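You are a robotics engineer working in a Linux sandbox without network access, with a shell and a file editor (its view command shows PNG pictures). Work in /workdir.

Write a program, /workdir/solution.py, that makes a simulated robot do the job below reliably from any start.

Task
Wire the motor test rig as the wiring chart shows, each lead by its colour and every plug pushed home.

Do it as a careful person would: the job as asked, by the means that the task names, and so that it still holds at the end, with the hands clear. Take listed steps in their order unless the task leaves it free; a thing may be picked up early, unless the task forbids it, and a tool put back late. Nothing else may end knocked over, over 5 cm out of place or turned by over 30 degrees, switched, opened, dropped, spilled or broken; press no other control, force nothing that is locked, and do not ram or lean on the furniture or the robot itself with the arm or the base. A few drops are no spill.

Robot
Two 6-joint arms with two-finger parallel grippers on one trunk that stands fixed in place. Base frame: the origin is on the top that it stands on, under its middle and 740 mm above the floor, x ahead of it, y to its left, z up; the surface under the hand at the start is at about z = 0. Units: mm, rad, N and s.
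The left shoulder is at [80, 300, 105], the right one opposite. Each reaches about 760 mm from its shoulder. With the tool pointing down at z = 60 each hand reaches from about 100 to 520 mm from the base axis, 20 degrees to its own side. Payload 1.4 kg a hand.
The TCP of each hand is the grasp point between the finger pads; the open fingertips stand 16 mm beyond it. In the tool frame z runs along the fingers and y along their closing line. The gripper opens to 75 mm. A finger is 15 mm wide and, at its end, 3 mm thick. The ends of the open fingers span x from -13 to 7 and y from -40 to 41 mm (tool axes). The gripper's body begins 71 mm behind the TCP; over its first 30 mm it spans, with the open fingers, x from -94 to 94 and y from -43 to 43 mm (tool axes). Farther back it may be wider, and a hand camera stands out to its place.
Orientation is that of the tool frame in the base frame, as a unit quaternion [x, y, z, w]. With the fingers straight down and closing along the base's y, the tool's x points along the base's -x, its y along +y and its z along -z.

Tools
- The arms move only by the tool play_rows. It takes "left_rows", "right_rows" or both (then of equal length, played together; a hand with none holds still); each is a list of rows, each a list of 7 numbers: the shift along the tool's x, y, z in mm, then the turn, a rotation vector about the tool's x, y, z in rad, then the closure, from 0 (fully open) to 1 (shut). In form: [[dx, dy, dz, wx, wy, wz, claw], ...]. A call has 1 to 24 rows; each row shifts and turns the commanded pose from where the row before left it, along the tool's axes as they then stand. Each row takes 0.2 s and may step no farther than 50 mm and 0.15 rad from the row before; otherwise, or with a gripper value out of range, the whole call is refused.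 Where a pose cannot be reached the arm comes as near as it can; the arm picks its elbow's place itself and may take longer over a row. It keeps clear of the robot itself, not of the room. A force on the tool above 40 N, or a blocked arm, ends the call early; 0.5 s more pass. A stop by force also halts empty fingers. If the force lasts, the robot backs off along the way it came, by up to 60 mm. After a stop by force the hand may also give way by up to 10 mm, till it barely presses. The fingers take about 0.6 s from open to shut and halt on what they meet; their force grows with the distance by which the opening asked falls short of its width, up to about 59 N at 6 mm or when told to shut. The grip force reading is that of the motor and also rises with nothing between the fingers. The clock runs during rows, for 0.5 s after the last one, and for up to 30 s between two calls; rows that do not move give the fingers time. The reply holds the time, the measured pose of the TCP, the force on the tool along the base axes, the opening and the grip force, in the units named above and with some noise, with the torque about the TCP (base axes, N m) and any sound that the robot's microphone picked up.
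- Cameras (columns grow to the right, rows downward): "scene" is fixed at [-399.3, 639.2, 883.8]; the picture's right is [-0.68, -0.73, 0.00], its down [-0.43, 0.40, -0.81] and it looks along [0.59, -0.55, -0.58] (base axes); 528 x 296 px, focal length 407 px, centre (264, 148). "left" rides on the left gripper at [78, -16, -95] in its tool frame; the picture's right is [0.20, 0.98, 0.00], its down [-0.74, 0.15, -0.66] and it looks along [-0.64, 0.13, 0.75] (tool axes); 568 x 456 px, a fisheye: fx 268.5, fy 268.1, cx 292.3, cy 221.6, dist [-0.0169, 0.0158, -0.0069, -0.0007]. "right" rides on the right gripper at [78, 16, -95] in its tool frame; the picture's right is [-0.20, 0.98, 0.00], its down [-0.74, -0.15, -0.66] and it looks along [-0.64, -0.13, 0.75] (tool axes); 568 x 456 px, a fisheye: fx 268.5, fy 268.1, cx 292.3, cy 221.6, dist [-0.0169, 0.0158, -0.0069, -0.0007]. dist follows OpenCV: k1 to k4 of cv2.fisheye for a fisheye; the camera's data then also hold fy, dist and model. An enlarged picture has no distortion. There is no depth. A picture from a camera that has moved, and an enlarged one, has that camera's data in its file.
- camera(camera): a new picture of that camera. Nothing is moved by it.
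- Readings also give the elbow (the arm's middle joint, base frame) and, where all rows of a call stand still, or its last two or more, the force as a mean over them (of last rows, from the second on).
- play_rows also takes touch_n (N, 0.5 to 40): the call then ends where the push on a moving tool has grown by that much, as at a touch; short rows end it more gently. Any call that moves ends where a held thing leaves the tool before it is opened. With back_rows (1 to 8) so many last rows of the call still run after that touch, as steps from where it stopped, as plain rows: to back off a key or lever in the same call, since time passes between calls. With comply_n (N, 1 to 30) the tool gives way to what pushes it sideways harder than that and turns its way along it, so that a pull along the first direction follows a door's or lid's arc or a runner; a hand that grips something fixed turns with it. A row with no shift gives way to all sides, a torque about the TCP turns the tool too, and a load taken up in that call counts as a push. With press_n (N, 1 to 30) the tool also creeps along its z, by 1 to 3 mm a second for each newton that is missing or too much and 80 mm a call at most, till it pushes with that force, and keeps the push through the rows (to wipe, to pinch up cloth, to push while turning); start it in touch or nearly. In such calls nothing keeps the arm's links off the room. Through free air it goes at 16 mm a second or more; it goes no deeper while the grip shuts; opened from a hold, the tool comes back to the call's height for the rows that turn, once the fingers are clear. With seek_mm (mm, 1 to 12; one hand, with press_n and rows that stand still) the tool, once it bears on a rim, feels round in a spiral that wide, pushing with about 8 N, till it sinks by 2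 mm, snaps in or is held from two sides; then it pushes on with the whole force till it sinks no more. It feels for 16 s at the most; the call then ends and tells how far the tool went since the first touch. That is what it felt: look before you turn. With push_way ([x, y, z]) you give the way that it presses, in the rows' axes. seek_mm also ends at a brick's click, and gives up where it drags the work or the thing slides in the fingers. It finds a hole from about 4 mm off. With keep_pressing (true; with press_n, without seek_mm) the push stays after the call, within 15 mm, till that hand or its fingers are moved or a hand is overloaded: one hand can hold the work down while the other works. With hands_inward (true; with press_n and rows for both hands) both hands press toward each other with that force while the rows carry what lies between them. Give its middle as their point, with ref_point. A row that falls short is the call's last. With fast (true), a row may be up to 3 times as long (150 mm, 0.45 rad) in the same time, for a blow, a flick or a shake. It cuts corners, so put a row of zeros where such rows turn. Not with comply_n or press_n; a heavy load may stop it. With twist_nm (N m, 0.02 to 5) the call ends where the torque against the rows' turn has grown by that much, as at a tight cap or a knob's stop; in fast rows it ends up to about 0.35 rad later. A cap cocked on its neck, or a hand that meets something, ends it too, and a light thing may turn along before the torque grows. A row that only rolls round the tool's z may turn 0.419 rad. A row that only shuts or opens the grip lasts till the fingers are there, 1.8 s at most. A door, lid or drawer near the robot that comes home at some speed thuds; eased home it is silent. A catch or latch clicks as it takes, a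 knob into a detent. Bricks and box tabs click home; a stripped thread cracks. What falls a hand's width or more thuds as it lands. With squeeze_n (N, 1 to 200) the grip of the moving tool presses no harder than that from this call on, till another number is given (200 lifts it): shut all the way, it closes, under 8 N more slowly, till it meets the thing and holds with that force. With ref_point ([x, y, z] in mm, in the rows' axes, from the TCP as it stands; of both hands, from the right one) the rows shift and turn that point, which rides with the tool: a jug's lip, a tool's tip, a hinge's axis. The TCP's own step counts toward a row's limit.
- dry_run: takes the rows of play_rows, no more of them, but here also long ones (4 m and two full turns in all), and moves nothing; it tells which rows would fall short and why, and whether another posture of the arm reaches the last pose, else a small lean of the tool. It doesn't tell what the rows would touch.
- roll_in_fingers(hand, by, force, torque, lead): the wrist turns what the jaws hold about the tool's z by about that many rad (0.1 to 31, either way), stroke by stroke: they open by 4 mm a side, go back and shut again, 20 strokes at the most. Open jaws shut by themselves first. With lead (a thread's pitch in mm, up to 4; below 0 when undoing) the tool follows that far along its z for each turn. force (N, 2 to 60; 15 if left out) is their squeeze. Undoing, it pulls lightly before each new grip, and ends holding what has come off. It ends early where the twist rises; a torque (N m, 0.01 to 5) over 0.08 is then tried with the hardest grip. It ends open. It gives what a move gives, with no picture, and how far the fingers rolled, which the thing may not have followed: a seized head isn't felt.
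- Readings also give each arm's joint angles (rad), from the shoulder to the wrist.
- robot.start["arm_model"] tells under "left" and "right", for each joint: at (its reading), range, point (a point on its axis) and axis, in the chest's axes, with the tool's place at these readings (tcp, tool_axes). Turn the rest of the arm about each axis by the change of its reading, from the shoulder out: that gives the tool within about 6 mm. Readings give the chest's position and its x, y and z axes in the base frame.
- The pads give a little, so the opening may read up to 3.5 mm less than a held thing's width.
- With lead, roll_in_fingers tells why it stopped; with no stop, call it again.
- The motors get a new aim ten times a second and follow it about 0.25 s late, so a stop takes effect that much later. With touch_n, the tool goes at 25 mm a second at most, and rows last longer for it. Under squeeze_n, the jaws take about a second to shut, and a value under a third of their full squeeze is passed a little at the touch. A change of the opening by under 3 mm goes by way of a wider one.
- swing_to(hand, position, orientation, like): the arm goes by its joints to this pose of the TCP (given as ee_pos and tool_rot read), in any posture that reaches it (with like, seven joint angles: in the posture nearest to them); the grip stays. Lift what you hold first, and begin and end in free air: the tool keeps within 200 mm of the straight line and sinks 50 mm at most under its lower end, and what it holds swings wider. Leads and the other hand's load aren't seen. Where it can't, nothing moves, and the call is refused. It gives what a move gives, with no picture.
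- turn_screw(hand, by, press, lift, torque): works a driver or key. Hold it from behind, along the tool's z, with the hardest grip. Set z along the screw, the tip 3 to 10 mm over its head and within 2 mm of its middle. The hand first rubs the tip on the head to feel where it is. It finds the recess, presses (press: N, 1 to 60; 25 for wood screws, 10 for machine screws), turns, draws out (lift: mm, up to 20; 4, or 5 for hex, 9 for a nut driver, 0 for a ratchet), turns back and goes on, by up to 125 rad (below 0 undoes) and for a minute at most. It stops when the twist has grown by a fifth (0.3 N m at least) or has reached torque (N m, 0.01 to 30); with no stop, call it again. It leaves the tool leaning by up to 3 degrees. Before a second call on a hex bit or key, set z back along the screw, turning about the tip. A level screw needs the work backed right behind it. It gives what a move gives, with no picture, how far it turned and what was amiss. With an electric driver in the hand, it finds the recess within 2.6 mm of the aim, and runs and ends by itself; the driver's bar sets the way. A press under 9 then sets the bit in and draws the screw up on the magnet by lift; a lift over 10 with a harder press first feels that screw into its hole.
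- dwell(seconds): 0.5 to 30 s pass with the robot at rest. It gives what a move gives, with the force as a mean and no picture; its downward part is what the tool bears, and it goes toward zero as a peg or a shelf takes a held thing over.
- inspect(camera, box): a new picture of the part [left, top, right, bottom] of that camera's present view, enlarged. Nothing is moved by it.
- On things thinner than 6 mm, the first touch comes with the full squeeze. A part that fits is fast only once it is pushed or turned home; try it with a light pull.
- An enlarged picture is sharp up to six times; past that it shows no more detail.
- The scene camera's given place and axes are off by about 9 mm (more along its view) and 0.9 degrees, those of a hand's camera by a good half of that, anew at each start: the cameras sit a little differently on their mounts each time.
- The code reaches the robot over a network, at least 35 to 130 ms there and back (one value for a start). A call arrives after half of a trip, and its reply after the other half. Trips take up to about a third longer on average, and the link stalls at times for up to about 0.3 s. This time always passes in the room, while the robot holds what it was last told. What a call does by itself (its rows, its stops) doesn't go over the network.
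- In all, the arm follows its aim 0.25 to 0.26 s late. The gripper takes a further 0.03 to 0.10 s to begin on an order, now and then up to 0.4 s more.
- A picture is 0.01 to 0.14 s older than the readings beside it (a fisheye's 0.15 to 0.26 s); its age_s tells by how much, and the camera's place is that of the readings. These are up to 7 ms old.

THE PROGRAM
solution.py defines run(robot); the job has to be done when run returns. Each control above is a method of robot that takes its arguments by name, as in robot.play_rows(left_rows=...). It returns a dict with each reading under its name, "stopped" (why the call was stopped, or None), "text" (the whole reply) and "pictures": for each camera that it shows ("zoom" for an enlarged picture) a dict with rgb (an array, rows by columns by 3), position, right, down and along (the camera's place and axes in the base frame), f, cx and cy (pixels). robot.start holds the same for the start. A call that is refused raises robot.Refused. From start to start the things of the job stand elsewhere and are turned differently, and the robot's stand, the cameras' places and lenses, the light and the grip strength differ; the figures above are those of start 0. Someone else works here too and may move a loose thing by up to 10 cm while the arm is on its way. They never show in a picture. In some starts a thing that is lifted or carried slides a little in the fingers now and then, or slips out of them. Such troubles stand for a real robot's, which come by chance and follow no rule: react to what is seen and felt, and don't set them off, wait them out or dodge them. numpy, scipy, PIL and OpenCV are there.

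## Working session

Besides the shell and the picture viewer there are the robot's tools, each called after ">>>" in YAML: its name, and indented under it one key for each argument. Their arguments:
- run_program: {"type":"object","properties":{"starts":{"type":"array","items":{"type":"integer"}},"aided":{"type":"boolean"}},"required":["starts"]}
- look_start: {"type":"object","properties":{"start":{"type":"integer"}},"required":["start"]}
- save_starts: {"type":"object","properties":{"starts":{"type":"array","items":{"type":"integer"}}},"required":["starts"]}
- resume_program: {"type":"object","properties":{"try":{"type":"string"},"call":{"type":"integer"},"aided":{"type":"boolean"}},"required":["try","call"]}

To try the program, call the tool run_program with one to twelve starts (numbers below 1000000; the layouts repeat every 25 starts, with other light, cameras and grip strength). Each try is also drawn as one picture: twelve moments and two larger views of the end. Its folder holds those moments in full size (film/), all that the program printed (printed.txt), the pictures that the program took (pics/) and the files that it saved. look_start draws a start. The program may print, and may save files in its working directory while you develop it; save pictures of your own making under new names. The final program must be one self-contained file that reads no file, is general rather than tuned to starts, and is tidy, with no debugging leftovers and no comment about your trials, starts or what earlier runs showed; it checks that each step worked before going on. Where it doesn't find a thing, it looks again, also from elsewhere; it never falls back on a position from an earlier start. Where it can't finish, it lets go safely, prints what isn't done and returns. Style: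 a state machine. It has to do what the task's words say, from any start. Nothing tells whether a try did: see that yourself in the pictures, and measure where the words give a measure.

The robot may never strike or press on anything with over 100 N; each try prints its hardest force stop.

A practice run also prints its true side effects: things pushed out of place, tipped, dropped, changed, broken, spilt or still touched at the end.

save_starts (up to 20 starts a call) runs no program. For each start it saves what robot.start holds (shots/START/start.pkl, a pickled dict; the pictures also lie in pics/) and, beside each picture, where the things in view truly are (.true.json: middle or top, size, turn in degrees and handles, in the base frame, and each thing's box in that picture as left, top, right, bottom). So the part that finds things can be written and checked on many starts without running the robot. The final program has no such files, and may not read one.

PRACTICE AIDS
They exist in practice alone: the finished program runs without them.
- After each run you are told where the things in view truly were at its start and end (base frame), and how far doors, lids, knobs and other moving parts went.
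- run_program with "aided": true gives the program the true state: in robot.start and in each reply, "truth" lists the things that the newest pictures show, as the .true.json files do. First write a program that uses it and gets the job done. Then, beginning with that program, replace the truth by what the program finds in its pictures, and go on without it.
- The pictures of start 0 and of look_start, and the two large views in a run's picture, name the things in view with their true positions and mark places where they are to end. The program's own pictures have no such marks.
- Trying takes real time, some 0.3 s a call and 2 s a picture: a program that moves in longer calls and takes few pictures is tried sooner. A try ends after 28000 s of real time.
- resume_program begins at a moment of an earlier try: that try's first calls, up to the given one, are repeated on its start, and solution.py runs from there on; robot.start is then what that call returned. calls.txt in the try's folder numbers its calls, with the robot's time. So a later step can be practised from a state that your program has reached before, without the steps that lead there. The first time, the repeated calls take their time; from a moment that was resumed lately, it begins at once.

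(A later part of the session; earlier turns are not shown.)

>>> run_program:
  starts: [0,1,2,3,4,5,6,7,8,9,10,11]
  aided: true

```text
start 0: the program crashed; ended at 673 s after 487 calls; force stops 3, the hardest at 48 N; side effects: none; picture: runs/015_start0/film.png
truly, at the start (base frame, mm): red lead middle [291.0, 144.0, 4.0]; red plug middle [415.0, 137.0, 6.0], turned -107.0 degrees; red plug middle [396.0, 80.0, 6.0], turned -109.0 degrees; black lead middle [224.0, 207.0, 3.0]; black plug middle [335.0, 275.0, 6.0], turned -69.0 degrees; black plug middle [341.0, 216.0, 6.0], turned -70.0 degrees; orange lead middle [252.0, -19.0, 4.0]; orange plug middle [327.0, 34.0, 6.0], turned -74.0 degrees; orange plug middle [343.0, -24.0, 6.0], turned -76.0 degrees; yellow lead middle [247.0, -370.0, 4.0]; yellow plug middle [355.0, -356.0, 6.0], turned -96.0 degrees; yellow plug middle [357.0, -408.0, 6.0], turned -98.0 degrees; blue lead middle [244.0, -95.0, 5.0]; blue plug middle [359.0, -104.0, 6.0], turned -107.0 degrees; blue plug middle [348.0, -161.0, 6.0], turned -109.0 degrees; green lead middle [260.0, -315.0, 3.0]
truly, at the end (base frame, mm): red lead middle [341.0, 112.0, 21.0]; red plug middle [434.0, 245.0, 46.0], turned -89.0 degrees; red plug middle [434.0, -21.0, 46.0], turned -90.0 degrees; black lead middle [305.0, 170.0, 14.0]; black plug middle [434.0, 205.0, 46.0], turned -89.0 degrees; black plug middle [366.0, 233.0, 6.0], turned -30.0 degrees; orange lead middle [238.0, -40.0, 3.0]; orange plug middle [328.0, 30.0, 6.0], turned -63.0 degrees; orange plug middle [306.0, -117.0, 6.0], turned -113.0 degrees; yellow lead middle [336.0, -232.0, 28.0]; yellow plug middle [434.0, -127.0, 46.0], turned -90.0 degrees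; yellow plug middle [434.0, -325.0, 46.0], turned -90.0 degrees; blue lead middle [317.0, -164.0, 12.0]; blue plug middle [433.0, -167.0, 46.0], turned -91.0 degrees; blue plug middle [423.0, -160.0, 6.0], turned -73.0 degrees; green lead middle [343.0, -270.0, 25.0]
Trouble while in state choose: RuntimeError('the right hand cannot get clear')
Trouble while in state choose: RuntimeError('the right hand cannot get clear')
Trouble while in state choose: RuntimeError('the right hand cannot get clear')
Trouble while in state choose: RuntimeError('the right hand cannot get clear')
Traceback (most recent call last):
  File "solution.py", line 1720, in run
    _run(robot if type(robot).__name__ == 'Replay' else _Recorder(robot))
    ~~~~^^^^^^^^^^^^^^^^^^^^^^^^^^^^^^^^^^^^^^^^^^^^^^^^^^^^^^^^^^^^^^^^^
  File "solution.py", line 1698, in run
    Job(robot).run()
    ~~~~~~~~~~~~~~^^
  File "solution.py", line 1218, in run
    self.finish()
    ~~~~~~~~~~~^^
  File "solution.py", line 1689, in finish
    self.employ(None)
    ~~~~~~~~~~~^^^^^^
  File "solution.py", line 1251, in employ
    raise RuntimeError(f"the {self.arm.hand} hand cannot get clear")
RuntimeError: the right hand cannot get clear

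start 1: the program ran to its end; ended at 1028 s after 732 calls; force stops 0; side effects: none; picture: runs/015_start1/film.png
truly, at the start (base frame, mm): red lead middle [262.0, 30.0, 4.0]; red plug middle [377.0, 59.0, 6.0], turned 108.0 degrees; red plug middle [375.0, 3.0, 6.0], turned 72.0 degrees; black lead middle [225.0, 147.0, 3.0]; black plug middle [348.0, 162.0, 6.0], turned -97.0 degrees; black plug middle [341.0, 102.0, 6.0], turned -97.0 degrees; orange lead middle [331.0, -61.0, 3.0]; orange plug middle [415.0, -90.0, 6.0], turned -131.0 degrees; orange plug middle [382.0, -141.0, 6.0], turned -128.0 degrees; yellow lead middle [310.0, -431.0, 4.0]; yellow plug middle [421.0, -405.0, 6.0], turned -92.0 degrees; yellow plug middle [421.0, -465.0, 6.0], turned -91.0 degrees; blue lead middle [242.0, -289.0, 3.0]; blue plug middle [339.0, -217.0, 6.0], turned -66.0 degrees; blue plug middle [358.0, -273.0, 6.0], turned -69.0 degrees; green lead middle [245.0, -373.0, 3.0]
truly, at the end (base frame, mm): red lead middle [344.0, 5.0, 29.0]; red plug middle [434.0, 145.0, 46.0], turned 90.0 degrees; red plug middle [434.0, -121.0, 46.0], turned 90.0 degrees; black lead middle [341.0, -19.0, 27.0]; black plug middle [434.0, 105.0, 46.0], turned -90.0 degrees; black plug middle [434.0, -161.0, 46.0], turned -90.0 degrees; orange lead middle [350.0, -32.0, 23.0]; orange plug middle [430.0, 17.0, 46.0], turned -90.0 degrees; orange plug middle [430.0, -73.0, 46.0], turned -90.0 degrees; yellow lead middle [338.0, -337.0, 24.0]; yellow plug middle [434.0, -227.0, 46.0], turned -89.0 degrees; yellow plug middle [434.0, -425.0, 46.0], turned -90.0 degrees; blue lead middle [338.0, -387.0, 25.0]; blue plug middle [434.0, -267.0, 46.0], turned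 -90.0 degrees; blue plug middle [434.0, -505.0, 46.0], turned -90.0 degrees; green lead middle [397.0, -397.0, 36.0]
Trouble while in state choose: RuntimeError('the left hand cannot get clear')
The right hand cannot find the rig.
Not done: the red plug in supply + was not seen to be home.
Not done: the red plug in controller + was not seen to be home.
Not done: the black plug in supply - was not seen to be home.
Not done: the black plug in controller - was not seen to be home.
Not done: the orange plug in tester OUT was not seen to be home.
Not done: the orange plug in controller IN was not seen to be home.
Not done: the yellow plug in controller A was not seen to be home.
Not done: the yellow plug in motor 1 was not seen to be home.
Not done: the blue plug in controller B was not seen to be home.
Not done: the blue plug in motor 3 was not seen to be home.
Not done: the green plug in controller C was not seen to be home.
Not done: the green plug in motor 2 was not seen to be home.

start 2: the program ran to its end; ended at 1105 s after 811 calls; force stops 2, the hardest at 40 N; side effects: none; picture: runs/015_start2/film.png
truly, at the start (base frame, mm): red lead middle [277.0, -16.0, 3.0]; red plug middle [400.0, 2.0, 6.0], turned -96.0 degrees; red plug middle [394.0, -58.0, 6.0], turned -96.0 degrees; black lead middle [223.0, 160.0, 3.0]; black plug middle [347.0, 175.0, 6.0], turned -97.0 degrees; black plug middle [340.0, 116.0, 6.0], turned -97.0 degrees; orange lead middle [253.0, -146.0, 4.0]; orange plug middle [336.0, -99.0, 6.0], turned -76.0 degrees; orange plug middle [339.0, -153.0, 7.0], turned -73.0 degrees; yellow lead middle [285.0, -506.0, 3.0]; yellow plug middle [384.0, -449.0, 6.0], turned -75.0 degrees; yellow plug middle [399.0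, -507.0, 6.0], turned -75.0 degrees; blue lead middle [300.0, -217.0, 4.0]; blue plug middle [417.0, -217.0, 6.0], turned -102.0 degrees; blue plug middle [406.0, -275.0, 6.0], turned -105.0 degrees; green lead middle [255.0, -333.0, 3.0]
truly, at the end (base frame, mm): red lead middle [338.0, 7.0, 23.0]; red plug middle [434.0, 145.0, 46.0], turned -90.0 degrees; red plug middle [434.0, -121.0, 46.0], turned -90.0 degrees; black lead middle [341.0, -24.0, 27.0]; black plug middle [434.0, 105.0, 46.0], turned -90.0 degrees; black plug middle [434.0, -161.0, 46.0], turned -90.0 degrees; orange lead middle [349.0, -26.0, 25.0]; orange plug middle [430.0, 18.0, 46.0], turned -90.0 degrees; orange plug middle [430.0, -73.0, 46.0], turned -90.0 degrees; yellow lead middle [361.0, -344.0, 34.0]; yellow plug middle [433.0, -227.0, 46.0], turned -89.0 degrees; yellow plug middle [434.0, -425.0, 46.0], turned -90.0 degrees; blue lead middle [345.0, -375.0, 30.0]; blue plug middle [434.0, -267.0, 46.0], turned -90.0 degrees; blue plug middle [434.0, -505.0, 46.0], turned 81.0 degrees; green lead middle [338.0, -403.0, 36.0]
Trouble while in state survey: RuntimeError('the right hand cannot get clear')
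The right hand cannot find the rig.
Not done: the red plug in supply + was not seen to be home.
Not done: the red plug in controller + was not seen to be home.
Not done: the black plug in supply - was not seen to be home.
Not done: the black plug in controller - was not seen to be home.
Not done: the orange plug in tester OUT was not seen to be home.
Not done: the orange plug in controller IN was not seen to be home.
Not done: the yellow plug in controller A was not seen to be home.
Not done: the yellow plug in motor 1 was not seen to be home.
Not done: the blue plug in controller B was not seen to be home.
Not done: the blue lead is not in motor 3.
Not done: the green plug in controller C was not seen to be home.
Not done: the green plug in motor 2 was not seen to be home.

start 3: the program ran to its end; ended at 988 s after 742 calls; force stops 1, the hardest at 44 N; side effects: none; picture: runs/015_start3/film.png
truly, at the start (base frame, mm): red lead middle [230.0, 101.0, 3.0]; red plug middle [348.0, 137.0, 6.0], turned -87.0 degrees; red plug middle [352.0, 77.0, 6.0], turned -87.0 degrees; black lead middle [299.0, 179.0, 3.0]; black plug middle [416.0, 197.0, 6.0], turned -86.0 degrees; black plug middle [420.0, 137.0, 6.0], turned -86.0 degrees; orange lead middle [249.0, -8.0, 3.0]; orange plug middle [340.0, 6.0, 6.0], turned -100.0 degrees; orange plug middle [329.0, -53.0, 6.0], turned -100.0 degrees; yellow lead middle [197.0, -332.0, 3.0]; yellow plug middle [311.0, -321.0, 6.0], turned -100.0 degrees; yellow plug middle [301.0, -380.0, 6.0], turned -100.0 degrees; blue lead middle [331.0, -77.0, 6.0]; blue plug middle [416.0, 7.0, 6.0], turned -95.0 degrees; blue plug middle [411.0, -53.0, 6.0], turned -95.0 degrees; green lead middle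 [272.0, -162.0, 3.0]
truly, at the end (base frame, mm): red lead middle [398.0, 53.0, 46.0]; red plug middle [432.0, 242.0, 46.0], turned -81.0 degrees; red plug middle [432.0, -23.0, 46.0], turned -84.0 degrees; black lead middle [375.0, 77.0, 25.0]; black plug middle [434.0, 205.0, 45.0], turned -90.0 degrees; black plug middle [434.0, -61.0, 45.0], turned -90.0 degrees; orange lead middle [389.0, 24.0, 44.0]; orange plug middle [430.0, 116.0, 47.0], turned -87.0 degrees; orange plug middle [430.0, 26.0, 45.0], turned -88.0 degrees; yellow lead middle [340.0, -240.0, 23.0]; yellow plug middle [434.0, -127.0, 46.0], turned -90.0 degrees; yellow plug middle [434.0, -325.0, 46.0], turned -90.0 degrees; blue lead middle [403.0, -191.0, 34.0]; blue plug middle [433.0, -164.0, 46.0], turned -99.0 degrees; blue plug middle [486.0, -269.0, 21.0], turned -9.0 degrees; green lead middle [340.0, -272.0, 21.0]
The right hand cannot find the rig.
Not done: the red plug in supply + was not seen to be home.
Not done: the red plug in controller + was not seen to be home.
Not done: the black plug in supply - was not seen to be home.
Not done: the black plug in controller - was not seen to be home.
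Not done: the orange plug in tester OUT was not seen to be home.
Not done: the orange plug in controller IN was not seen to be home.
Not done: the yellow plug in controller A was not seen to be home.
Not done: the yellow plug in motor 1 was not seen to be home.
Not done: the blue plug in controller B was not seen to be home.
Not done: the blue lead is not in motor 3.
Not done: the green plug in controller C was not seen to be home.
Not done: the green plug in motor 2 was not seen to be home.

start 4: the program ran to its end; ended at 946 s after 723 calls; force stops 0; side effects: none; picture: runs/015_start4/film.png
truly, at the start (base frame, mm): red lead middle [195.0, 58.0, 3.0]; red plug middle [318.0, 80.0, 6.0], turned -94.0 degrees; red plug middle [314.0, 20.0, 6.0], turned -94.0 degrees; black lead middle [288.0, 238.0, 3.0]; black plug middle [413.0, 223.0, 6.0], turned -114.0 degrees; black plug middle [389.0, 168.0, 6.0], turned -114.0 degrees; orange lead middle [298.0, -56.0, 3.0]; orange plug middle [386.0, -33.0, 6.0], turned -95.0 degrees; orange plug middle [381.0, -93.0, 6.0], turned -95.0 degrees; yellow lead middle [248.0, -407.0, 3.0]; yellow plug middle [360.0, -384.0, 6.0], turned -94.0 degrees; yellow plug middle [357.0, -444.0, 6.0], turned -94.0 degrees; blue lead middle [288.0, -132.0, 3.0]; blue plug middle [408.0, -141.0, 6.0], turned -109.0 degrees; blue plug middle [388.0, -198.0, 6.0], turned -109.0 degrees; green lead middle [231.0, -221.0, 3.0]
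truly, at the end (base frame, mm): red lead middle [341.0, 58.0, 25.0]; red plug middle [434.0, 195.0, 46.0], turned -89.0 degrees; red plug middle [434.0, -71.0, 46.0], turned -90.0 degrees; black lead middle [337.0, 27.0, 25.0]; black plug middle [434.0, 155.0, 46.0], turned -90.0 degrees; black plug middle [434.0, -111.0, 46.0], turned -91.0 degrees; orange lead middle [349.0, 24.0, 25.0]; orange plug middle [430.0, 67.0, 46.0], turned -90.0 degrees; orange plug middle [430.0, -23.0, 46.0], turned -90.0 degrees; yellow lead middle [342.0, -284.0, 20.0]; yellow plug middle [434.0, -177.0, 46.0], turned -90.0 degrees; yellow plug middle [434.0, -375.0, 46.0], turned -90.0 degrees; blue lead middle [340.0, -333.0, 23.0]; blue plug middle [434.0, -217.0, 46.0], turned -90.0 degrees; blue plug middle [434.0, -455.0, 46.0], turned -90.0 degrees; green lead middle [344.0, -322.0, 21.0]
The right hand cannot find the rig.
Not done: the red plug in supply + was not seen to be home.
Not done: the red plug in controller + was not seen to be home.
Not done: the black plug in supply - was not seen to be home.
Not done: the black plug in controller - was not seen to be home.
Not done: the orange plug in tester OUT was not seen to be home.
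Not done: the orange plug in controller IN was not seen to be home.
Not done: the yellow plug in controller A was not seen to be home.
Not done: the yellow plug in motor 1 was not seen to be home.
Not done: the blue plug in controller B was not seen to be home.
Not done: the blue plug in motor 3 was not seen to be home.
Not done: the green plug in controller C was not seen to be home.
Not done: the green plug in motor 2 was not seen to be home.

start 5: the program ran to its end; ended at 1031 s after 836 calls; force stops 1, the hardest at 40 N; side effects: none; picture: runs/015_start5/film.png
truly, at the start (base frame, mm): red lead middle [221.0, 125.0, 3.0]; red plug middle [345.0, 111.0, 6.0], turned -110.0 degrees; red plug middle [324.0, 55.0, 6.0], turned -110.0 degrees; black lead middle [208.0, 270.0, 3.0]; black plug middle [323.0, 224.0, 6.0], turned -126.0 degrees; black plug middle [288.0, 175.0, 6.0], turned -126.0 degrees; orange lead middle [288.0, 19.0, 3.0]; orange plug middle [378.0, 3.0, 6.0], turned -119.0 degrees; orange plug middle [349.0, -49.0, 6.0], turned -119.0 degrees; yellow lead middle [243.0, -387.0, 3.0]; yellow plug middle [351.0, -350.0, 6.0], turned -86.0 degrees; yellow plug middle [355.0, -410.0, 6.0], turned -86.0 degrees; blue lead middle [270.0, -135.0, 3.0]; blue plug middle [381.0, -91.0, 6.0], turned -83.0 degrees; blue plug middle [388.0, -151.0, 6.0], turned -83.0 degrees; green lead middle [271.0, -293.0, 3.0]
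truly, at the end (base frame, mm): red lead middle [340.0, 108.0, 22.0]; red plug middle [434.0, 245.0, 46.0], turned -90.0 degrees; red plug middle [434.0, -21.0, 46.0], turned -90.0 degrees; black lead middle [346.0, 96.0, 25.0]; black plug middle [434.0, 205.0, 46.0], turned -90.0 degrees; black plug middle [433.0, -61.0, 46.0], turned -91.0 degrees; orange lead middle [327.0, 178.0, 13.0]; orange plug middle [400.0, 133.0, 7.0], turned -137.0 degrees; orange plug middle [379.0, 106.0, 8.0], turned -116.0 degrees; yellow lead middle [386.0, -278.0, 35.0]; yellow plug middle [433.0, -128.0, 46.0], turned -88.0 degrees; yellow plug middle [433.0, -324.0, 46.0], turned -92.0 degrees; blue lead middle [352.0, -297.0, 35.0]; blue plug middle [434.0, -167.0, 46.0], turned 90.0 degrees; blue plug middle [434.0, -405.0, 46.0], turned -90.0 degrees; green lead middle [342.0, -283.0, 21.0]
The right hand cannot find the rig.
Not done: the red plug in supply + was not seen to be home.
Not done: the red plug in controller + was not seen to be home.
Not done: the black plug in supply - was not seen to be home.
Not done: the black plug in controller - was not seen to be home.
Not done: the orange plug in tester OUT was not seen to be home.
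Not done: the orange plug in controller IN was not seen to be home.
Not done: the yellow plug in controller A was not seen to be home.
Not done: the yellow plug in motor 1 was not seen to be home.
Not done: the blue plug in controller B was not seen to be home.
Not done: the blue plug in motor 3 was not seen to be home.
Not done: the green plug in controller C was not seen to be home.
Not done: the green plug in motor 2 was not seen to be home.

start 6: the program ran to its end; ended at 1104 s after 825 calls; force stops 1, the hardest at 40 N; side effects: none; picture: runs/015_start6/film.png
truly, at the start (base frame, mm): red lead middle [280.0, 114.0, 3.0]; red plug middle [404.0, 116.0, 6.0], turned -103.0 degrees; red plug middle [391.0, 58.0, 6.0], turned -103.0 degrees; black lead middle [230.0, 235.0, 3.0]; black plug middle [355.0, 240.0, 6.0], turned -102.0 degrees; black plug middle [342.0, 181.0, 6.0], turned -102.0 degrees; orange lead middle [300.0, -71.0, 3.0]; orange plug middle [357.0, 1.0, 6.0], turned -58.0 degrees; orange plug middle [389.0, -50.0, 6.0], turned -58.0 degrees; yellow lead middle [297.0, -315.0, 3.0]; yellow plug middle [411.0, -306.0, 6.0], turned -101.0 degrees; yellow plug middle [400.0, -365.0, 6.0], turned -101.0 degrees; blue lead middle [301.0, -156.0, 3.0]; blue plug middle [404.0, -96.0, 6.0], turned -74.0 degrees; blue plug middle [420.0, -153.0, 6.0], turned -74.0 degrees; green lead middle [286.0, -239.0, 3.0]
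truly, at the end (base frame, mm): red lead middle [340.0, 112.0, 22.0]; red plug middle [434.0, 245.0, 46.0], turned -90.0 degrees; red plug middle [434.0, -21.0, 46.0], turned -90.0 degrees; black lead middle [369.0, 72.0, 31.0]; black plug middle [434.0, 205.0, 46.0], turned -89.0 degrees; black plug middle [434.0, -61.0, 46.0], turned -91.0 degrees; orange lead middle [350.0, 81.0, 23.0]; orange plug middle [429.0, 120.0, 45.0], turned -97.0 degrees; orange plug middle [430.0, 27.0, 45.0], turned -91.0 degrees; yellow lead middle [337.0, -226.0, 24.0]; yellow plug middle [434.0, -127.0, 46.0], turned -90.0 degrees; yellow plug middle [434.0, -325.0, 46.0], turned -90.0 degrees; blue lead middle [339.0, -283.0, 25.0]; blue plug middle [434.0, -167.0, 46.0], turned -90.0 degrees; blue plug middle [434.0, -405.0, 46.0], turned -90.0 degrees; green lead middle [343.0, -282.0, 20.0]
Not done: the red plug in supply + was not seen to be home.
Not done: the red plug in controller + was not seen to be home.
Not done: the black plug in supply - was not seen to be home.
Not done: the black plug in controller - was not seen to be home.
Not done: the orange plug in tester OUT was not seen to be home.
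Not done: the orange plug in controller IN was not seen to be home.
Not done: the yellow plug in controller A was not seen to be home.
Not done: the yellow plug in motor 1 was not seen to be home.
Not done: the blue plug in controller B was not seen to be home.
Not done: the blue lead is not in motor 3.
Not done: the green plug in controller C was not seen to be home.
Not done: the green plug in motor 2 was not seen to be home.

start 7: the program ran to its end; ended at 793 s after 578 calls; force stops 0; side effects: none; picture: runs/015_start7/film.png
truly, at the start (base frame, mm): red lead middle [241.0, -57.0, 3.0]; red plug middle [326.0, 34.0, 6.0], turned -57.0 degrees; red plug middle [358.0, -17.0, 6.0], turned -57.0 degrees; black lead middle [279.0, 71.0, 3.0]; black plug middle [383.0, 139.0, 6.0], turned -71.0 degrees; black plug middle [403.0, 82.0, 6.0], turned -71.0 degrees; orange lead middle [253.0, -128.0, 6.0]; orange plug middle [335.0, -96.0, 6.0], turned -90.0 degrees; orange plug middle [343.0, -155.0, 6.0], turned -89.0 degrees; yellow lead middle [248.0, -395.0, 5.0]; yellow plug middle [355.0, -423.0, 6.0], turned -122.0 degrees; yellow plug middle [331.0, -477.0, 6.0], turned -119.0 degrees; blue lead middle [297.0, -153.0, 3.0]; blue plug middle [417.0, -167.0, 6.0], turned -111.0 degrees; blue plug middle [392.0, -222.0, 6.0], turned -105.0 degrees; green lead middle [309.0, -335.0, 4.0]
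truly, at the end (base frame, mm): red lead middle [338.0, 7.0, 23.0]; red plug middle [434.0, 145.0, 46.0], turned -89.0 degrees; red plug middle [434.0, -121.0, 46.0], turned -90.0 degrees; black lead middle [340.0, -18.0, 24.0]; black plug middle [434.0, 105.0, 46.0], turned -90.0 degrees; black plug middle [434.0, -161.0, 46.0], turned -90.0 degrees; orange lead middle [349.0, -29.0, 25.0]; orange plug middle [430.0, 18.0, 46.0], turned -90.0 degrees; orange plug middle [430.0, -73.0, 46.0], turned -90.0 degrees; yellow lead middle [337.0, -324.0, 25.0]; yellow plug middle [434.0, -227.0, 46.0], turned -90.0 degrees; yellow plug middle [434.0, -425.0, 46.0], turned -90.0 degrees; blue lead middle [366.0, -389.0, 33.0]; blue plug middle [434.0, -267.0, 46.0], turned -89.0 degrees; blue plug middle [434.0, -505.0, 46.0], turned -90.0 degrees; green lead middle [338.0, -385.0, 22.0]
The right hand cannot find the rig.
Not done: the red plug in supply + was not seen to be home.
Not done: the red plug in controller + was not seen to be home.
Not done: the black plug in supply - was not seen to be home.
Not done: the black plug in controller - was not seen to be home.
Not done: the orange plug in tester OUT was not seen to be home.
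Not done: the orange plug in controller IN was not seen to be home.
Not done: the yellow plug in controller A was not seen to be home.
Not done: the yellow plug in motor 1 was not seen to be home.
Not done: the blue plug in controller B was not seen to be home.
Not done: the blue plug in motor 3 was not seen to be home.
Not done: the green plug in controller C was not seen to be home.
Not done: the green plug in motor 2 was not seen to be home.

start 8: the program ran to its end; ended at 1080 s after 811 calls; force stops 0; side effects: none; picture: runs/015_start8/film.png
truly, at the start (base frame, mm): red lead middle [224.0, 123.0, 3.0]; red plug middle [347.0, 102.0, 6.0], turned -115.0 degrees; red plug middle [321.0, 47.0, 6.0], turned -115.0 degrees; black lead middle [253.0, 200.0, 3.0]; black plug middle [377.0, 203.0, 6.0], turned -101.0 degrees; black plug middle [365.0, 144.0, 6.0], turned -101.0 degrees; orange lead middle [294.0, -60.0, 3.0]; orange plug middle [381.0, -30.0, 6.0], turned -90.0 degrees; orange plug middle [380.0, -90.0, 6.0], turned -90.0 degrees; yellow lead middle [289.0, -435.0, 3.0]; yellow plug middle [382.0, -368.0, 6.0], turned -70.0 degrees; yellow plug middle [403.0, -425.0, 6.0], turned -70.0 degrees; blue lead middle [292.0, -186.0, 3.0]; blue plug middle [400.0, -133.0, 6.0], turned -79.0 degrees; blue plug middle [409.0, -193.0, 6.0], turned -78.0 degrees; green lead middle [205.0, -235.0, 4.0]
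truly, at the end (base frame, mm): red lead middle [343.0, 54.0, 24.0]; red plug middle [434.0, 195.0, 46.0], turned -90.0 degrees; red plug middle [434.0, -71.0, 46.0], turned -90.0 degrees; black lead middle [338.0, 19.0, 24.0]; black plug middle [434.0, 155.0, 46.0], turned -90.0 degrees; black plug middle [434.0, -111.0, 46.0], turned -90.0 degrees; orange lead middle [348.0, 31.0, 29.0]; orange plug middle [430.0, 68.0, 46.0], turned -90.0 degrees; orange plug middle [430.0, -23.0, 46.0], turned -90.0 degrees; yellow lead middle [340.0, -283.0, 21.0]; yellow plug middle [434.0, -177.0, 46.0], turned -90.0 degrees; yellow plug middle [434.0, -375.0, 46.0], turned -90.0 degrees; blue lead middle [339.0, -335.0, 22.0]; blue plug middle [434.0, -217.0, 46.0], turned -90.0 degrees; blue plug middle [434.0, -455.0, 46.0], turned -90.0 degrees; green lead middle [341.0, -323.0, 28.0]
The right hand cannot find the rig.
Not done: the red plug in supply + was not seen to be home.
Not done: the red plug in controller + was not seen to be home.
Not done: the black plug in supply - was not seen to be home.
Not done: the black plug in controller - was not seen to be home.
Not done: the orange plug in tester OUT was not seen to be home.
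Not done: the orange plug in controller IN was not seen to be home.
Not done: the yellow plug in controller A was not seen to be home.
Not done: the yellow plug in motor 1 was not seen to be home.
Not done: the blue plug in controller B was not seen to be home.
Not done: the blue plug in motor 3 was not seen to be home.
Not done: the green plug in controller C was not seen to be home.
Not done: the green plug in motor 2 was not seen to be home.

start 9: the program ran to its end; ended at 1117 s after 848 calls; force stops 1, the hardest at 40 N; side effects: none; picture: runs/015_start9/film.png
truly, at the start (base frame, mm): red lead middle [263.0, 195.0, 3.0]; red plug middle [373.0, 253.0, 6.0], turned -76.0 degrees; red plug middle [388.0, 194.0, 6.0], turned -76.0 degrees; black lead middle [255.0, 329.0, 3.0]; black plug middle [376.0, 359.0, 6.0], turned -90.0 degrees; black plug middle [376.0, 299.0, 6.0], turned -90.0 degrees; orange lead middle [282.0, 63.0, 3.0]; orange plug middle [364.0, 104.0, 6.0], turned -83.0 degrees; orange plug middle [371.0, 44.0, 6.0], turned -83.0 degrees; yellow lead middle [269.0, -232.0, 3.0]; yellow plug middle [380.0, -203.0, 6.0], turned -90.0 degrees; yellow plug middle [380.0, -263.0, 6.0], turned -90.0 degrees; blue lead middle [280.0, -41.0, 3.0]; blue plug middle [395.0, -9.0, 6.0], turned -89.0 degrees; blue plug middle [396.0, -69.0, 6.0], turned -89.0 degrees; green lead middle [241.0, -152.0, 3.0]
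truly, at the end (base frame, mm): red lead middle [342.0, 208.0, 24.0]; red plug middle [434.0, 345.0, 46.0], turned -90.0 degrees; red plug middle [434.0, 79.0, 46.0], turned -90.0 degrees; black lead middle [337.0, 177.0, 24.0]; black plug middle [434.0, 305.0, 46.0], turned -90.0 degrees; black plug middle [434.0, 39.0, 46.0], turned -91.0 degrees; orange lead middle [348.0, 172.0, 27.0]; orange plug middle [430.0, 217.0, 46.0], turned -89.0 degrees; orange plug middle [430.0, 127.0, 46.0], turned -90.0 degrees; yellow lead middle [325.0, -137.0, 21.0]; yellow plug middle [434.0, -27.0, 46.0], turned -90.0 degrees; yellow plug middle [364.0, -274.0, 8.0], turned -131.0 degrees; blue lead middle [337.0, -184.0, 26.0]; blue plug middle [434.0, -67.0, 46.0], turned -89.0 degrees; blue plug middle [433.0, -304.0, 46.0], turned -92.0 degrees; green lead middle [316.0, -140.0, 16.0]
Not done: the red lead is not in supply +.
Not done: the red plug in controller + was not seen to be home.
Not done: the black plug in supply - was not seen to be home.
Not done: the black plug in controller - was not seen to be home.
Not done: the orange plug in tester OUT was not seen to be home.
Not done: the orange plug in controller IN was not seen to be home.
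Not done: the yellow plug in controller A was not seen to be home.
Not done: the yellow lead is not in motor 1.
Not done: the blue plug in controller B was not seen to be home.
Not done: the blue plug in motor 3 was not seen to be home.
Not done: the green plug in controller C was not seen to be home.
Not done: the green plug in motor 2 was not seen to be home.

start 10: the program ran to its end; ended at 895 s after 722 calls; force stops 0; side effects: none; picture: runs/015_start10/film.png
truly, at the start (base frame, mm): red lead middle [283.0, 3.0, 3.0]; red plug middle [399.0, 49.0, 6.0], turned -82.0 degrees; red plug middle [407.0, -10.0, 6.0], turned -82.0 degrees; black lead middle [200.0, 124.0, 3.0]; black plug middle [325.0, 125.0, 6.0], turned -104.0 degrees; black plug middle [310.0, 66.0, 6.0], turned -104.0 degrees; orange lead middle [284.0, -101.0, 3.0]; orange plug middle [373.0, -79.0, 6.0], turned -95.0 degrees; orange plug middle [368.0, -138.0, 6.0], turned -95.0 degrees; yellow lead middle [300.0, -507.0, 3.0]; yellow plug middle [407.0, -468.0, 6.0], turned -85.0 degrees; yellow plug middle [412.0, -528.0, 6.0], turned -85.0 degrees; blue lead middle [225.0, -214.0, 3.0]; blue plug middle [341.0, -186.0, 6.0], turned -91.0 degrees; blue plug middle [340.0, -246.0, 6.0], turned -91.0 degrees; green lead middle [268.0, -293.0, 3.0]
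truly, at the end (base frame, mm): red lead middle [340.0, 16.0, 23.0]; red plug middle [434.0, 145.0, 46.0], turned -90.0 degrees; red plug middle [434.0, -121.0, 46.0], turned -90.0 degrees; black lead middle [338.0, -26.0, 24.0]; black plug middle [434.0, 105.0, 46.0], turned -90.0 degrees; black plug middle [434.0, -161.0, 46.0], turned -91.0 degrees; orange lead middle [349.0, -25.0, 26.0]; orange plug middle [430.0, 18.0, 46.0], turned -90.0 degrees; orange plug middle [430.0, -73.0, 46.0], turned -90.0 degrees; yellow lead middle [338.0, -329.0, 24.0]; yellow plug middle [434.0, -227.0, 46.0], turned -90.0 degrees; yellow plug middle [434.0, -425.0, 46.0], turned -90.0 degrees; blue lead middle [337.0, -387.0, 26.0]; blue plug middle [434.0, -267.0, 46.0], turned -90.0 degrees; blue plug middle [434.0, -505.0, 46.0], turned -90.0 degrees; green lead middle [340.0, -379.0, 22.0]
Trouble while in state survey: RuntimeError('the right hand cannot get clear')
The right hand cannot find the rig.
Not done: the red plug in supply + was not seen to be home.
Not done: the red plug in controller + was not seen to be home.
Not done: the black plug in supply - was not seen to be home.
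Not done: the black plug in controller - was not seen to be home.
Not done: the orange plug in tester OUT was not seen to be home.
Not done: the orange plug in controller IN was not seen to be home.
Not done: the yellow plug in controller A was not seen to be home.
Not done: the yellow plug in motor 1 was not seen to be home.
Not done: the blue plug in controller B was not seen to be home.
Not done: the blue lead is not in motor 3.
Not done: the green plug in controller C was not seen to be home.
Not done: the green plug in motor 2 was not seen to be home.

start 11: the program crashed; ended at 997 s after 800 calls; force stops 0; side effects: none; picture: runs/015_start11/film.png
truly, at the start (base frame, mm): red lead middle [202.0, 82.0, 3.0]; red plug middle [288.0, 172.0, 6.0], turned -57.0 degrees; red plug middle [320.0, 122.0, 6.0], turned -57.0 degrees; black lead middle [297.0, 216.0, 3.0]; black plug middle [412.0, 259.0, 6.0], turned -80.0 degrees; black plug middle [422.0, 200.0, 6.0], turned -80.0 degrees; orange lead middle [315.0, 45.0, 3.0]; orange plug middle [405.0, 59.0, 6.0], turned -100.0 degrees; orange plug middle [394.0, 0.0, 6.0], turned -100.0 degrees; yellow lead middle [237.0, -344.0, 3.0]; yellow plug middle [327.0, -273.0, 6.0], turned -67.0 degrees; yellow plug middle [350.0, -328.0, 6.0], turned -67.0 degrees; blue lead middle [233.0, -63.0, 3.0]; blue plug middle [353.0, -54.0, 6.0], turned -101.0 degrees; blue plug middle [341.0, -113.0, 6.0], turned -101.0 degrees; green lead middle [290.0, -177.0, 3.0]
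truly, at the end (base frame, mm): red lead middle [339.0, 163.0, 20.0]; red plug middle [434.0, 295.0, 46.0], turned -90.0 degrees; red plug middle [434.0, 29.0, 46.0], turned -90.0 degrees; black lead middle [345.0, 127.0, 19.0]; black plug middle [434.0, 255.0, 46.0], turned -90.0 degrees; black plug middle [434.0, -11.0, 46.0], turned -89.0 degrees; orange lead middle [351.0, 119.0, 23.0]; orange plug middle [430.0, 167.0, 46.0], turned -90.0 degrees; orange plug middle [430.0, 77.0, 46.0], turned -90.0 degrees; yellow lead middle [404.0, -239.0, 47.0]; yellow plug middle [433.0, -80.0, 46.0], turned -82.0 degrees; yellow plug middle [434.0, -276.0, 46.0], turned -88.0 degrees; blue lead middle [351.0, -233.0, 38.0]; blue plug middle [434.0, -117.0, 47.0], turned 90.0 degrees; blue plug middle [433.0, -353.0, 46.0], turned -97.0 degrees; green lead middle [340.0, -229.0, 21.0]
Trouble while in state survey: RuntimeError('the left hand cannot get clear')
Trouble while in state overview: RuntimeError('the left hand cannot get clear')
Trouble while in state overview: RuntimeError('the left hand cannot get clear')
Trouble while in state overview: RuntimeError('the left hand cannot get clear')
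Traceback (most recent call last):
  File "solution.py", line 1720, in run
    _run(robot if type(robot).__name__ == 'Replay' else _Recorder(robot))
    ~~~~^^^^^^^^^^^^^^^^^^^^^^^^^^^^^^^^^^^^^^^^^^^^^^^^^^^^^^^^^^^^^^^^^
  File "solution.py", line 1698, in run
    Job(robot).run()
    ~~~~~~~~~~~~~~^^
  File "solution.py", line 1218, in run
    self.finish()
    ~~~~~~~~~~~^^
  File "solution.py", line 1689, in finish
    self.employ(None)
    ~~~~~~~~~~~^^^^^^
  File "solution.py", line 1251, in employ
    raise RuntimeError(f"the {self.arm.hand} hand cannot get clear")
RuntimeError: the left hand cannot get clear
```

```bash
cd /workdir; python3 dev/att.py 015_start4 015_start7 015_start8 015_start10 015_start1; tail -30 runs/015_start7/notes.txt | cut -c1-220
```

```text
== 015_start4
  64 r gre m2   (-137,-509,8) h-36 s-1 0.9 w0@-20  W9.8 push release gap0.1 0.7 
 106 r gre cC   (-97,-450,6) h50 s-1 0.9 w0@-20  W9.9 push release gap-0.3 0.7 
 149 r blu N    (-46,-397,6) h-19 s-1 0.9 w0*@-20  W9.8 set_down ->(-55,-520) let_go  
 173 r blu cB   (-25,-334,6) h21 s0 0.9 w0@-20  W9.8 push release gap-0.2 0.8 
 213 r yel cA   (-73,-580,6) h-3 s-1 0.9 w2@-20  W9.8 push push release gap-0.1 0.7 
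 281 l ora tOUT (-45,-230,6) h-4 s0 0.9 w1@-19 out28 W10.9 push release gap0.6 0.8 
 318 l ora cIN  (-93,-256,6) h-50 s0 0.9 w0@-19  W10.9 push push release gap0.1 0.8 STOP@349 d pose is now the measured
 380 l bla N    (-45,-32,5) h-24 s0 0.9 w0*@-20  W9.9 set_down ->(-130,-240) let_go  
 413 l bla s-   (-24,30,5) h32 s0 0.8 w0@-20  W9.9 push release gap-0.5 0.8 
 453 l red s+   (-116,-115,6) h-4 s-1 0.9 w0@-20  W9.8 push release gap0.2 0.8 
 497 l bla c-   (-140,-221,8) h-65 s-5 0.8 w1@-19  W9.8 push release gap-0.5 0.8 
 546 r red c+   (-74,-238,6) h-39 s0 0.9 w5@-17  W9.9 push push release gap-0.1 0.8 
 602 r blu m3   (-41,-529,5) h-23 s-1 0.9 w0@-20  W9.8 push release gap0.1 0.7 
 639 r yel m1   (-47,-641,5) h-39 s0 0.9 w5@-17 out22 W9.8 push release gap0.4 0.7 
     682 search
        motor 1 [-0.1 0. ] 0.7 43
     691 survey
     695 survey
     700 survey
     705 survey
     710 survey
     717 survey
== 015_start7
  45 r gre m2   (-20,-510,6) h-2 s0 0.9 w0@-20  W9.9 push release gap0.1 0.7 
  82 r gre cC   (-19,-449,6) h18 s0 0.9 w1@-20 out16 W9.9 push release gap-0.1 0.7 
 124 r red c+   (-77,-155,6) h33 s0 0.9 w0@-20  W9.9 push release gap-0.1 0.8 
 161 r ora tOUT (-98,-241,8) h4 s-1 0.9 w0@-19  W10.8 push release gap0.4 0.8 
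 205 l bla s-   (-51,-2,5) h19 s0 0.9 w0@-20 out29 W9.9 push release gap-0.3 0.8 
 247 l red s+   (-110,-102,6) h46 s0 0.9 w8@-20 out38 W9.9 push release gap-0.3 0.8 
 289 r ora cIN  (-88,-323,6) h-68 s0 0.9 w0@-19  W10.8 push release gap-0.3 0.8 
 328 r blu cB   (-17,-316,6) h-21 s0 0.9 w2@-20  W9.9 push release gap-0.1 0.7 
 379 r bla c-   (-31,-59,6) h22 s0 0.8 w0@-20  W9.9 push release gap-0.1 0.8 
 420 r blu m3   (-41,-363,6) h49 s0 0.9 w3@-20  W9.9 push release gap-0.5 0.7 
 458 r yel cA   (-82,-575,6) h-31 s-1 0.9 w3@-20 out39 W9.9 push release gap-0.2 0.8 
 496 r yel m1   (-108,-627,6) h-51 s-1 0.8 w0@-20  W9.9 push release gap-0.2 0.8 
     538 search
        motor 1 [-0.1 0. ] 0.74 43
     547 survey
     551 survey
     556 survey
     561 survey
     566 survey
     572 survey
== 015_start8
  51 r gre cC   (-120,-441,6) h-16 s-3 0.9 w0@-20  W9.9 push push release gap-0.2 0.7 
 107 r blu m3   (-24,-386,6) h12 s0 0.9 w0@-20 out12 W9.9 push release gap-0.7 0.8 
 152 r ora tOUT (-51,-226,6) h-1 s1 0.9 w0@-19  W10.9 set_down ->(-55,-170) let_go  
 179 r ora cIN  (-94,-250,6) h-20 s0 0.8 w0@-19  W10.9 push set_down ->(-130,-340) let_go  
 221 r blu cB   (-64,-356,6) h54 s-1 0.9 w0@-20  W9.9 push release gap-0.1 0.7 
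 260 r ora tOUT (-120,-203,6) h24 s0 0.9 w0@-19  W10.9 push push release gap-0.1 0.8 STOP@293 ed pose is now the measured
 322 r red c+   (-113,-152,6) h-25 s-1 0.9 w0@-20  W9.9 push push release gap-0.1 0.7 
 379 l bla c-   (-68,-52,5) h-11 s0 0.8 w1@-20  W9.9 push release gap-0.1 0.9 
 424 l bla s-   (-79,-22,5) h55 s0 0.9 w0@-20 out17 W9.9 push release gap-0.7 0.8 
 468 l red s+   (-85,-88,6) h33 s0 0.9 w3@-20  W9.9 push release gap-0.1 0.7 
 515 l ora cIN  (-174,-303,8) h-93 s-3 0.9 w1@-18  W10.9 push push set_down ->(-55,-190) let_go  STOP@546 d pose is now the measured
 586 l ora cIN  (-44,-197,7) h8 s-12 0.8 w0@-18  W10.9 push release gap0.1 0.9 
 632 r yel cA   (-52,-559,6) h24 s0 0.9 w0@-20  W9.9 push release gap-0.3 0.7 
 671 r gre N    (-83,-567,6) h-61 s-2 0.9 w7cable*@-41  W1.4 set_down ->(-130,-640) let_go  
 695 r yel m1   (-36,-623,6) h-36 s-1 0.9 w1@-20  W9.9 push release gap0.2 0.7 
 732 r gre m2   (-108,-655,7) h-42 s-7 0.9 w0@-19  W9.9 push release gap0.2 0.7 
     770 search
        motor 2 [0.2 0. ] 0.68 51
     779 survey
     783 survey
     788 survey
     793 survey
     798 survey
     805 survey
== 015_start10
  45 r ora tOUT (-58,-225,6) h-5 s0 0.9 w0@-19  W11.0 push release gap-0.3 0.8 
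  84 r ora cIN  (-96,-257,6) h-52 s0 0.9 w0@-19  W11.0 push release gap-0.2 0.8 
 122 r red c+   (-27,-153,6) h8 s0 0.9 w1@-20  W9.9 push release gap-0.3 0.7 
 163 r gre cC   (-56,-439,6) h-15 s0 0.9 w0@-20  W9.9 push release gap-0.1 0.7 
 201 r blu m3   (-94,-391,6) h-1 s-1 0.9 w0@-20  W9.9 push release gap-0.3 0.7 
 246 r blu cB   (-127,-365,6) h67 s-1 0.9 w0@-20  W9.9 push release gap-0.1 0.8 
 285 r yel cA   (-27,-612,6) h5 s0 0.9 w0@-20  W9.9 push release gap-0.1 0.7 
 324 r gre m2   (-20,-534,6) h-9 s0 0.9 w0@-20  W9.9 push release gap-0.1 0.7 
 363 r yel m1   (-68,-603,7) h-36 s-6 0.8 w8@-19 out38 W9.9 push release gap-0.1 0.7 
 409 l red s+   (-32,-94,6) h3 s0 0.9 w0@-20  W9.9 push release gap-0.8 0.8 
 459 l bla s-   (-109,-23,6) h-14 s0 0.8 w0@-20 out19 W9.9 push release gap-0.5 0.8 
 499 r bla c-   (-135,-84,6) h-17 s0 0.7 w1@-20 out35 W9.9 push nofit push nofit set_down put_back let_go  
 572 r bla c-   (-105,-106,7) h-37 s-9 0.7 w0@-19 out9 W10.3 push push release gap-0.1 0.7 
     625 search
        supply + [0.2 0. ] 0.75 44
     640 survey
     644 survey
     664 survey
     668 survey
     673 survey
EXC 678
     678 inspect
        motor 3 [ 0.05 -1. ] 0.0 0
        motor 3 [ 0.05 -1. ] 0.0 0
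        motor 3 [ 0.05 -1. ] 0.0 0
     690 search
        motor 3 [ 0.05 -1. ] 0.0 0
        motor 3 [ 0.05 -1. ] 0.0 0
        motor 3 [ 0.05 -1. ] 0.0 0
     711 survey
     716 survey
== 015_start1
  45 r yel cA   (-13,-551,6) h-2 s0 0.9 w1@-20  W9.9 push release gap-0.2 0.7 
  91 r yel m1   (-34,-601,6) h-40 s0 0.9 w1@-20  W9.9 push release gap-0.1 0.7 
 142 l bla N    (-85,16,6) h-7 s0 0.9 w0*@-20  W9.9 set_down ->(-80,40) let_go  
 166 l red s+   (-57,-83,6) h18 s0 0.9 w0@-20  W9.9 push release gap-0.3 0.8 
 212 r ora N    (-53,-295,6) h-39 s1 0.9 w0*@-19  W11.1 set_down ->(-55,-330) let_go  
 236 r ora N    (-17,-244,6) h2 s0 0.9 w1*@-19  W11.1 set_down ->(-55,-160) let_go  
 260 r ora cIN  (-63,-320,6) h-35 s0 0.9 w1@-19  W10.9 push push release gap0.6 0.8 STOP@291 ed pose is now the measured
 325 l red c+   (-91,-131,6) h-70 s-1 0.9 w0@-20  W10.4 push release gap1.1 0.2 
EXC 377
 383 l ora tOUT (-43,-136,6) h22 s-1 0.9 w0@-19  W11.1 push release gap-0.1 0.8 
 422 l bla s-   (-80,40,6) h0 s0 0.8 w1@-20  W9.9 push release gap-0.5 0.8 
 464 r bla c-   (-38,-61,5) h12 s0 0.8 w0@-20  W9.9 push release gap-0.3 0.8 
 504 r blu m3   (-93,-412,8) h18 s1 0.2     
 516 r blu m3   (-91,-412,8) h16 s0 0.2     
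 528 r gre m2   (-57,-421,7) h3 s-9 0.9 w9@-12  W10.4 push release gap-0.3 0.7 
 570 r gre cC   (-93,-417,6) h80 s-1 0.9 w1@-20 out31 W9.9 push release gap0.1 0.7 
 609 r blu m3   (-77,-393,6) h16 s-1 0.9 w2@-20 out39 W9.9 push release gap-0.3 0.8 
 649 r blu cB   (-113,-381,6) h67 s-1 0.9 w0@-20  W9.9 push release gap-0.1 0.7 
     680 search
        controller + [-0.25 0. ] 0.67 83
     689 survey
     693 survey
     713 survey
     717 survey
     722 survey
     726 survey
510 694s r shut err [-1.66  1.53 -1.22] 9.9 
510 694s r STATE lift yellow motor 1 
511 696s r STATE carry yellow motor 1 
512 699s r STATE check_grip yellow motor 1 
514 699s r in hand [ 2.98  0.    3.18 -0.   -2.   -0.  ] 0.86 9.9 
514 699s r STATE line_up yellow motor 1 
517 702s r miss [ 0.83  1.36 -3.05] [0.38 0.81 0.31] 
520 704s r miss [-0.83  0.2  -0.09] [0.09 0.3  0.11] 
520 704s r STATE push yellow motor 1 
521 706s r push 2 short 12.1 [12.08  0.36  0.86  0.02  0.18 -0.03] [-3.6, 0.9, -1.7] False 
522 707s r push 4 short 8.8 [ 8.78 -0.5  -0.16 -0.32  0.28 -0.48] [0.4, -0.5, 1.2] False 
523 709s r push 7 short 4.8 [ 4.82 -0.47 -0.44 -0.18  0.52 -0.56] [-5.0, 0.9, -2.8] False 
524 711s r push 10 short 2.2 [ 2.24 -1.19 -0.87 -0.19  0.51 -0.45] [-10.1, 0.3, 0.9] False 
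525 712s r push 13 short 0 [-3.26 -0.94 -1.15 -0.27  0.97 -0.6 ] [-11.7, 0.5, 0.0] True 
526 714s r pushed [-4.26 -1.52 -1.51 -0.09  1.11 -0.79] [-16.5, 0.7, -1.8] True 
527 719s r STATE release yellow motor 1 
532 723s r seated motor 1 [0.05 0.5 ] 0.75 10 
535 724s r seated motor 1 [ 0.05 -0.5 ] 0.68 14 
538 726s r seated motor 1 [0.2 0.5] 0.77 8 
538 726s r STATE look_again yellow motor 1 
538 726s r STATE search yellow motor 1 
541 728s r seated motor 1 [-0.1  0. ] 0.74 43 
541 728s r STATE overview yellow motor 1 
547 735s r over -320 [8, 12, 20] 
547 735s r STATE survey yellow motor 1 
551 741s r STATE survey yellow motor 1 
556 751s r STATE survey yellow motor 1 
561 761s r STATE survey yellow motor 1 
566 771s r STATE survey yellow motor 1 
572 782s r STATE survey yellow motor 1 
```

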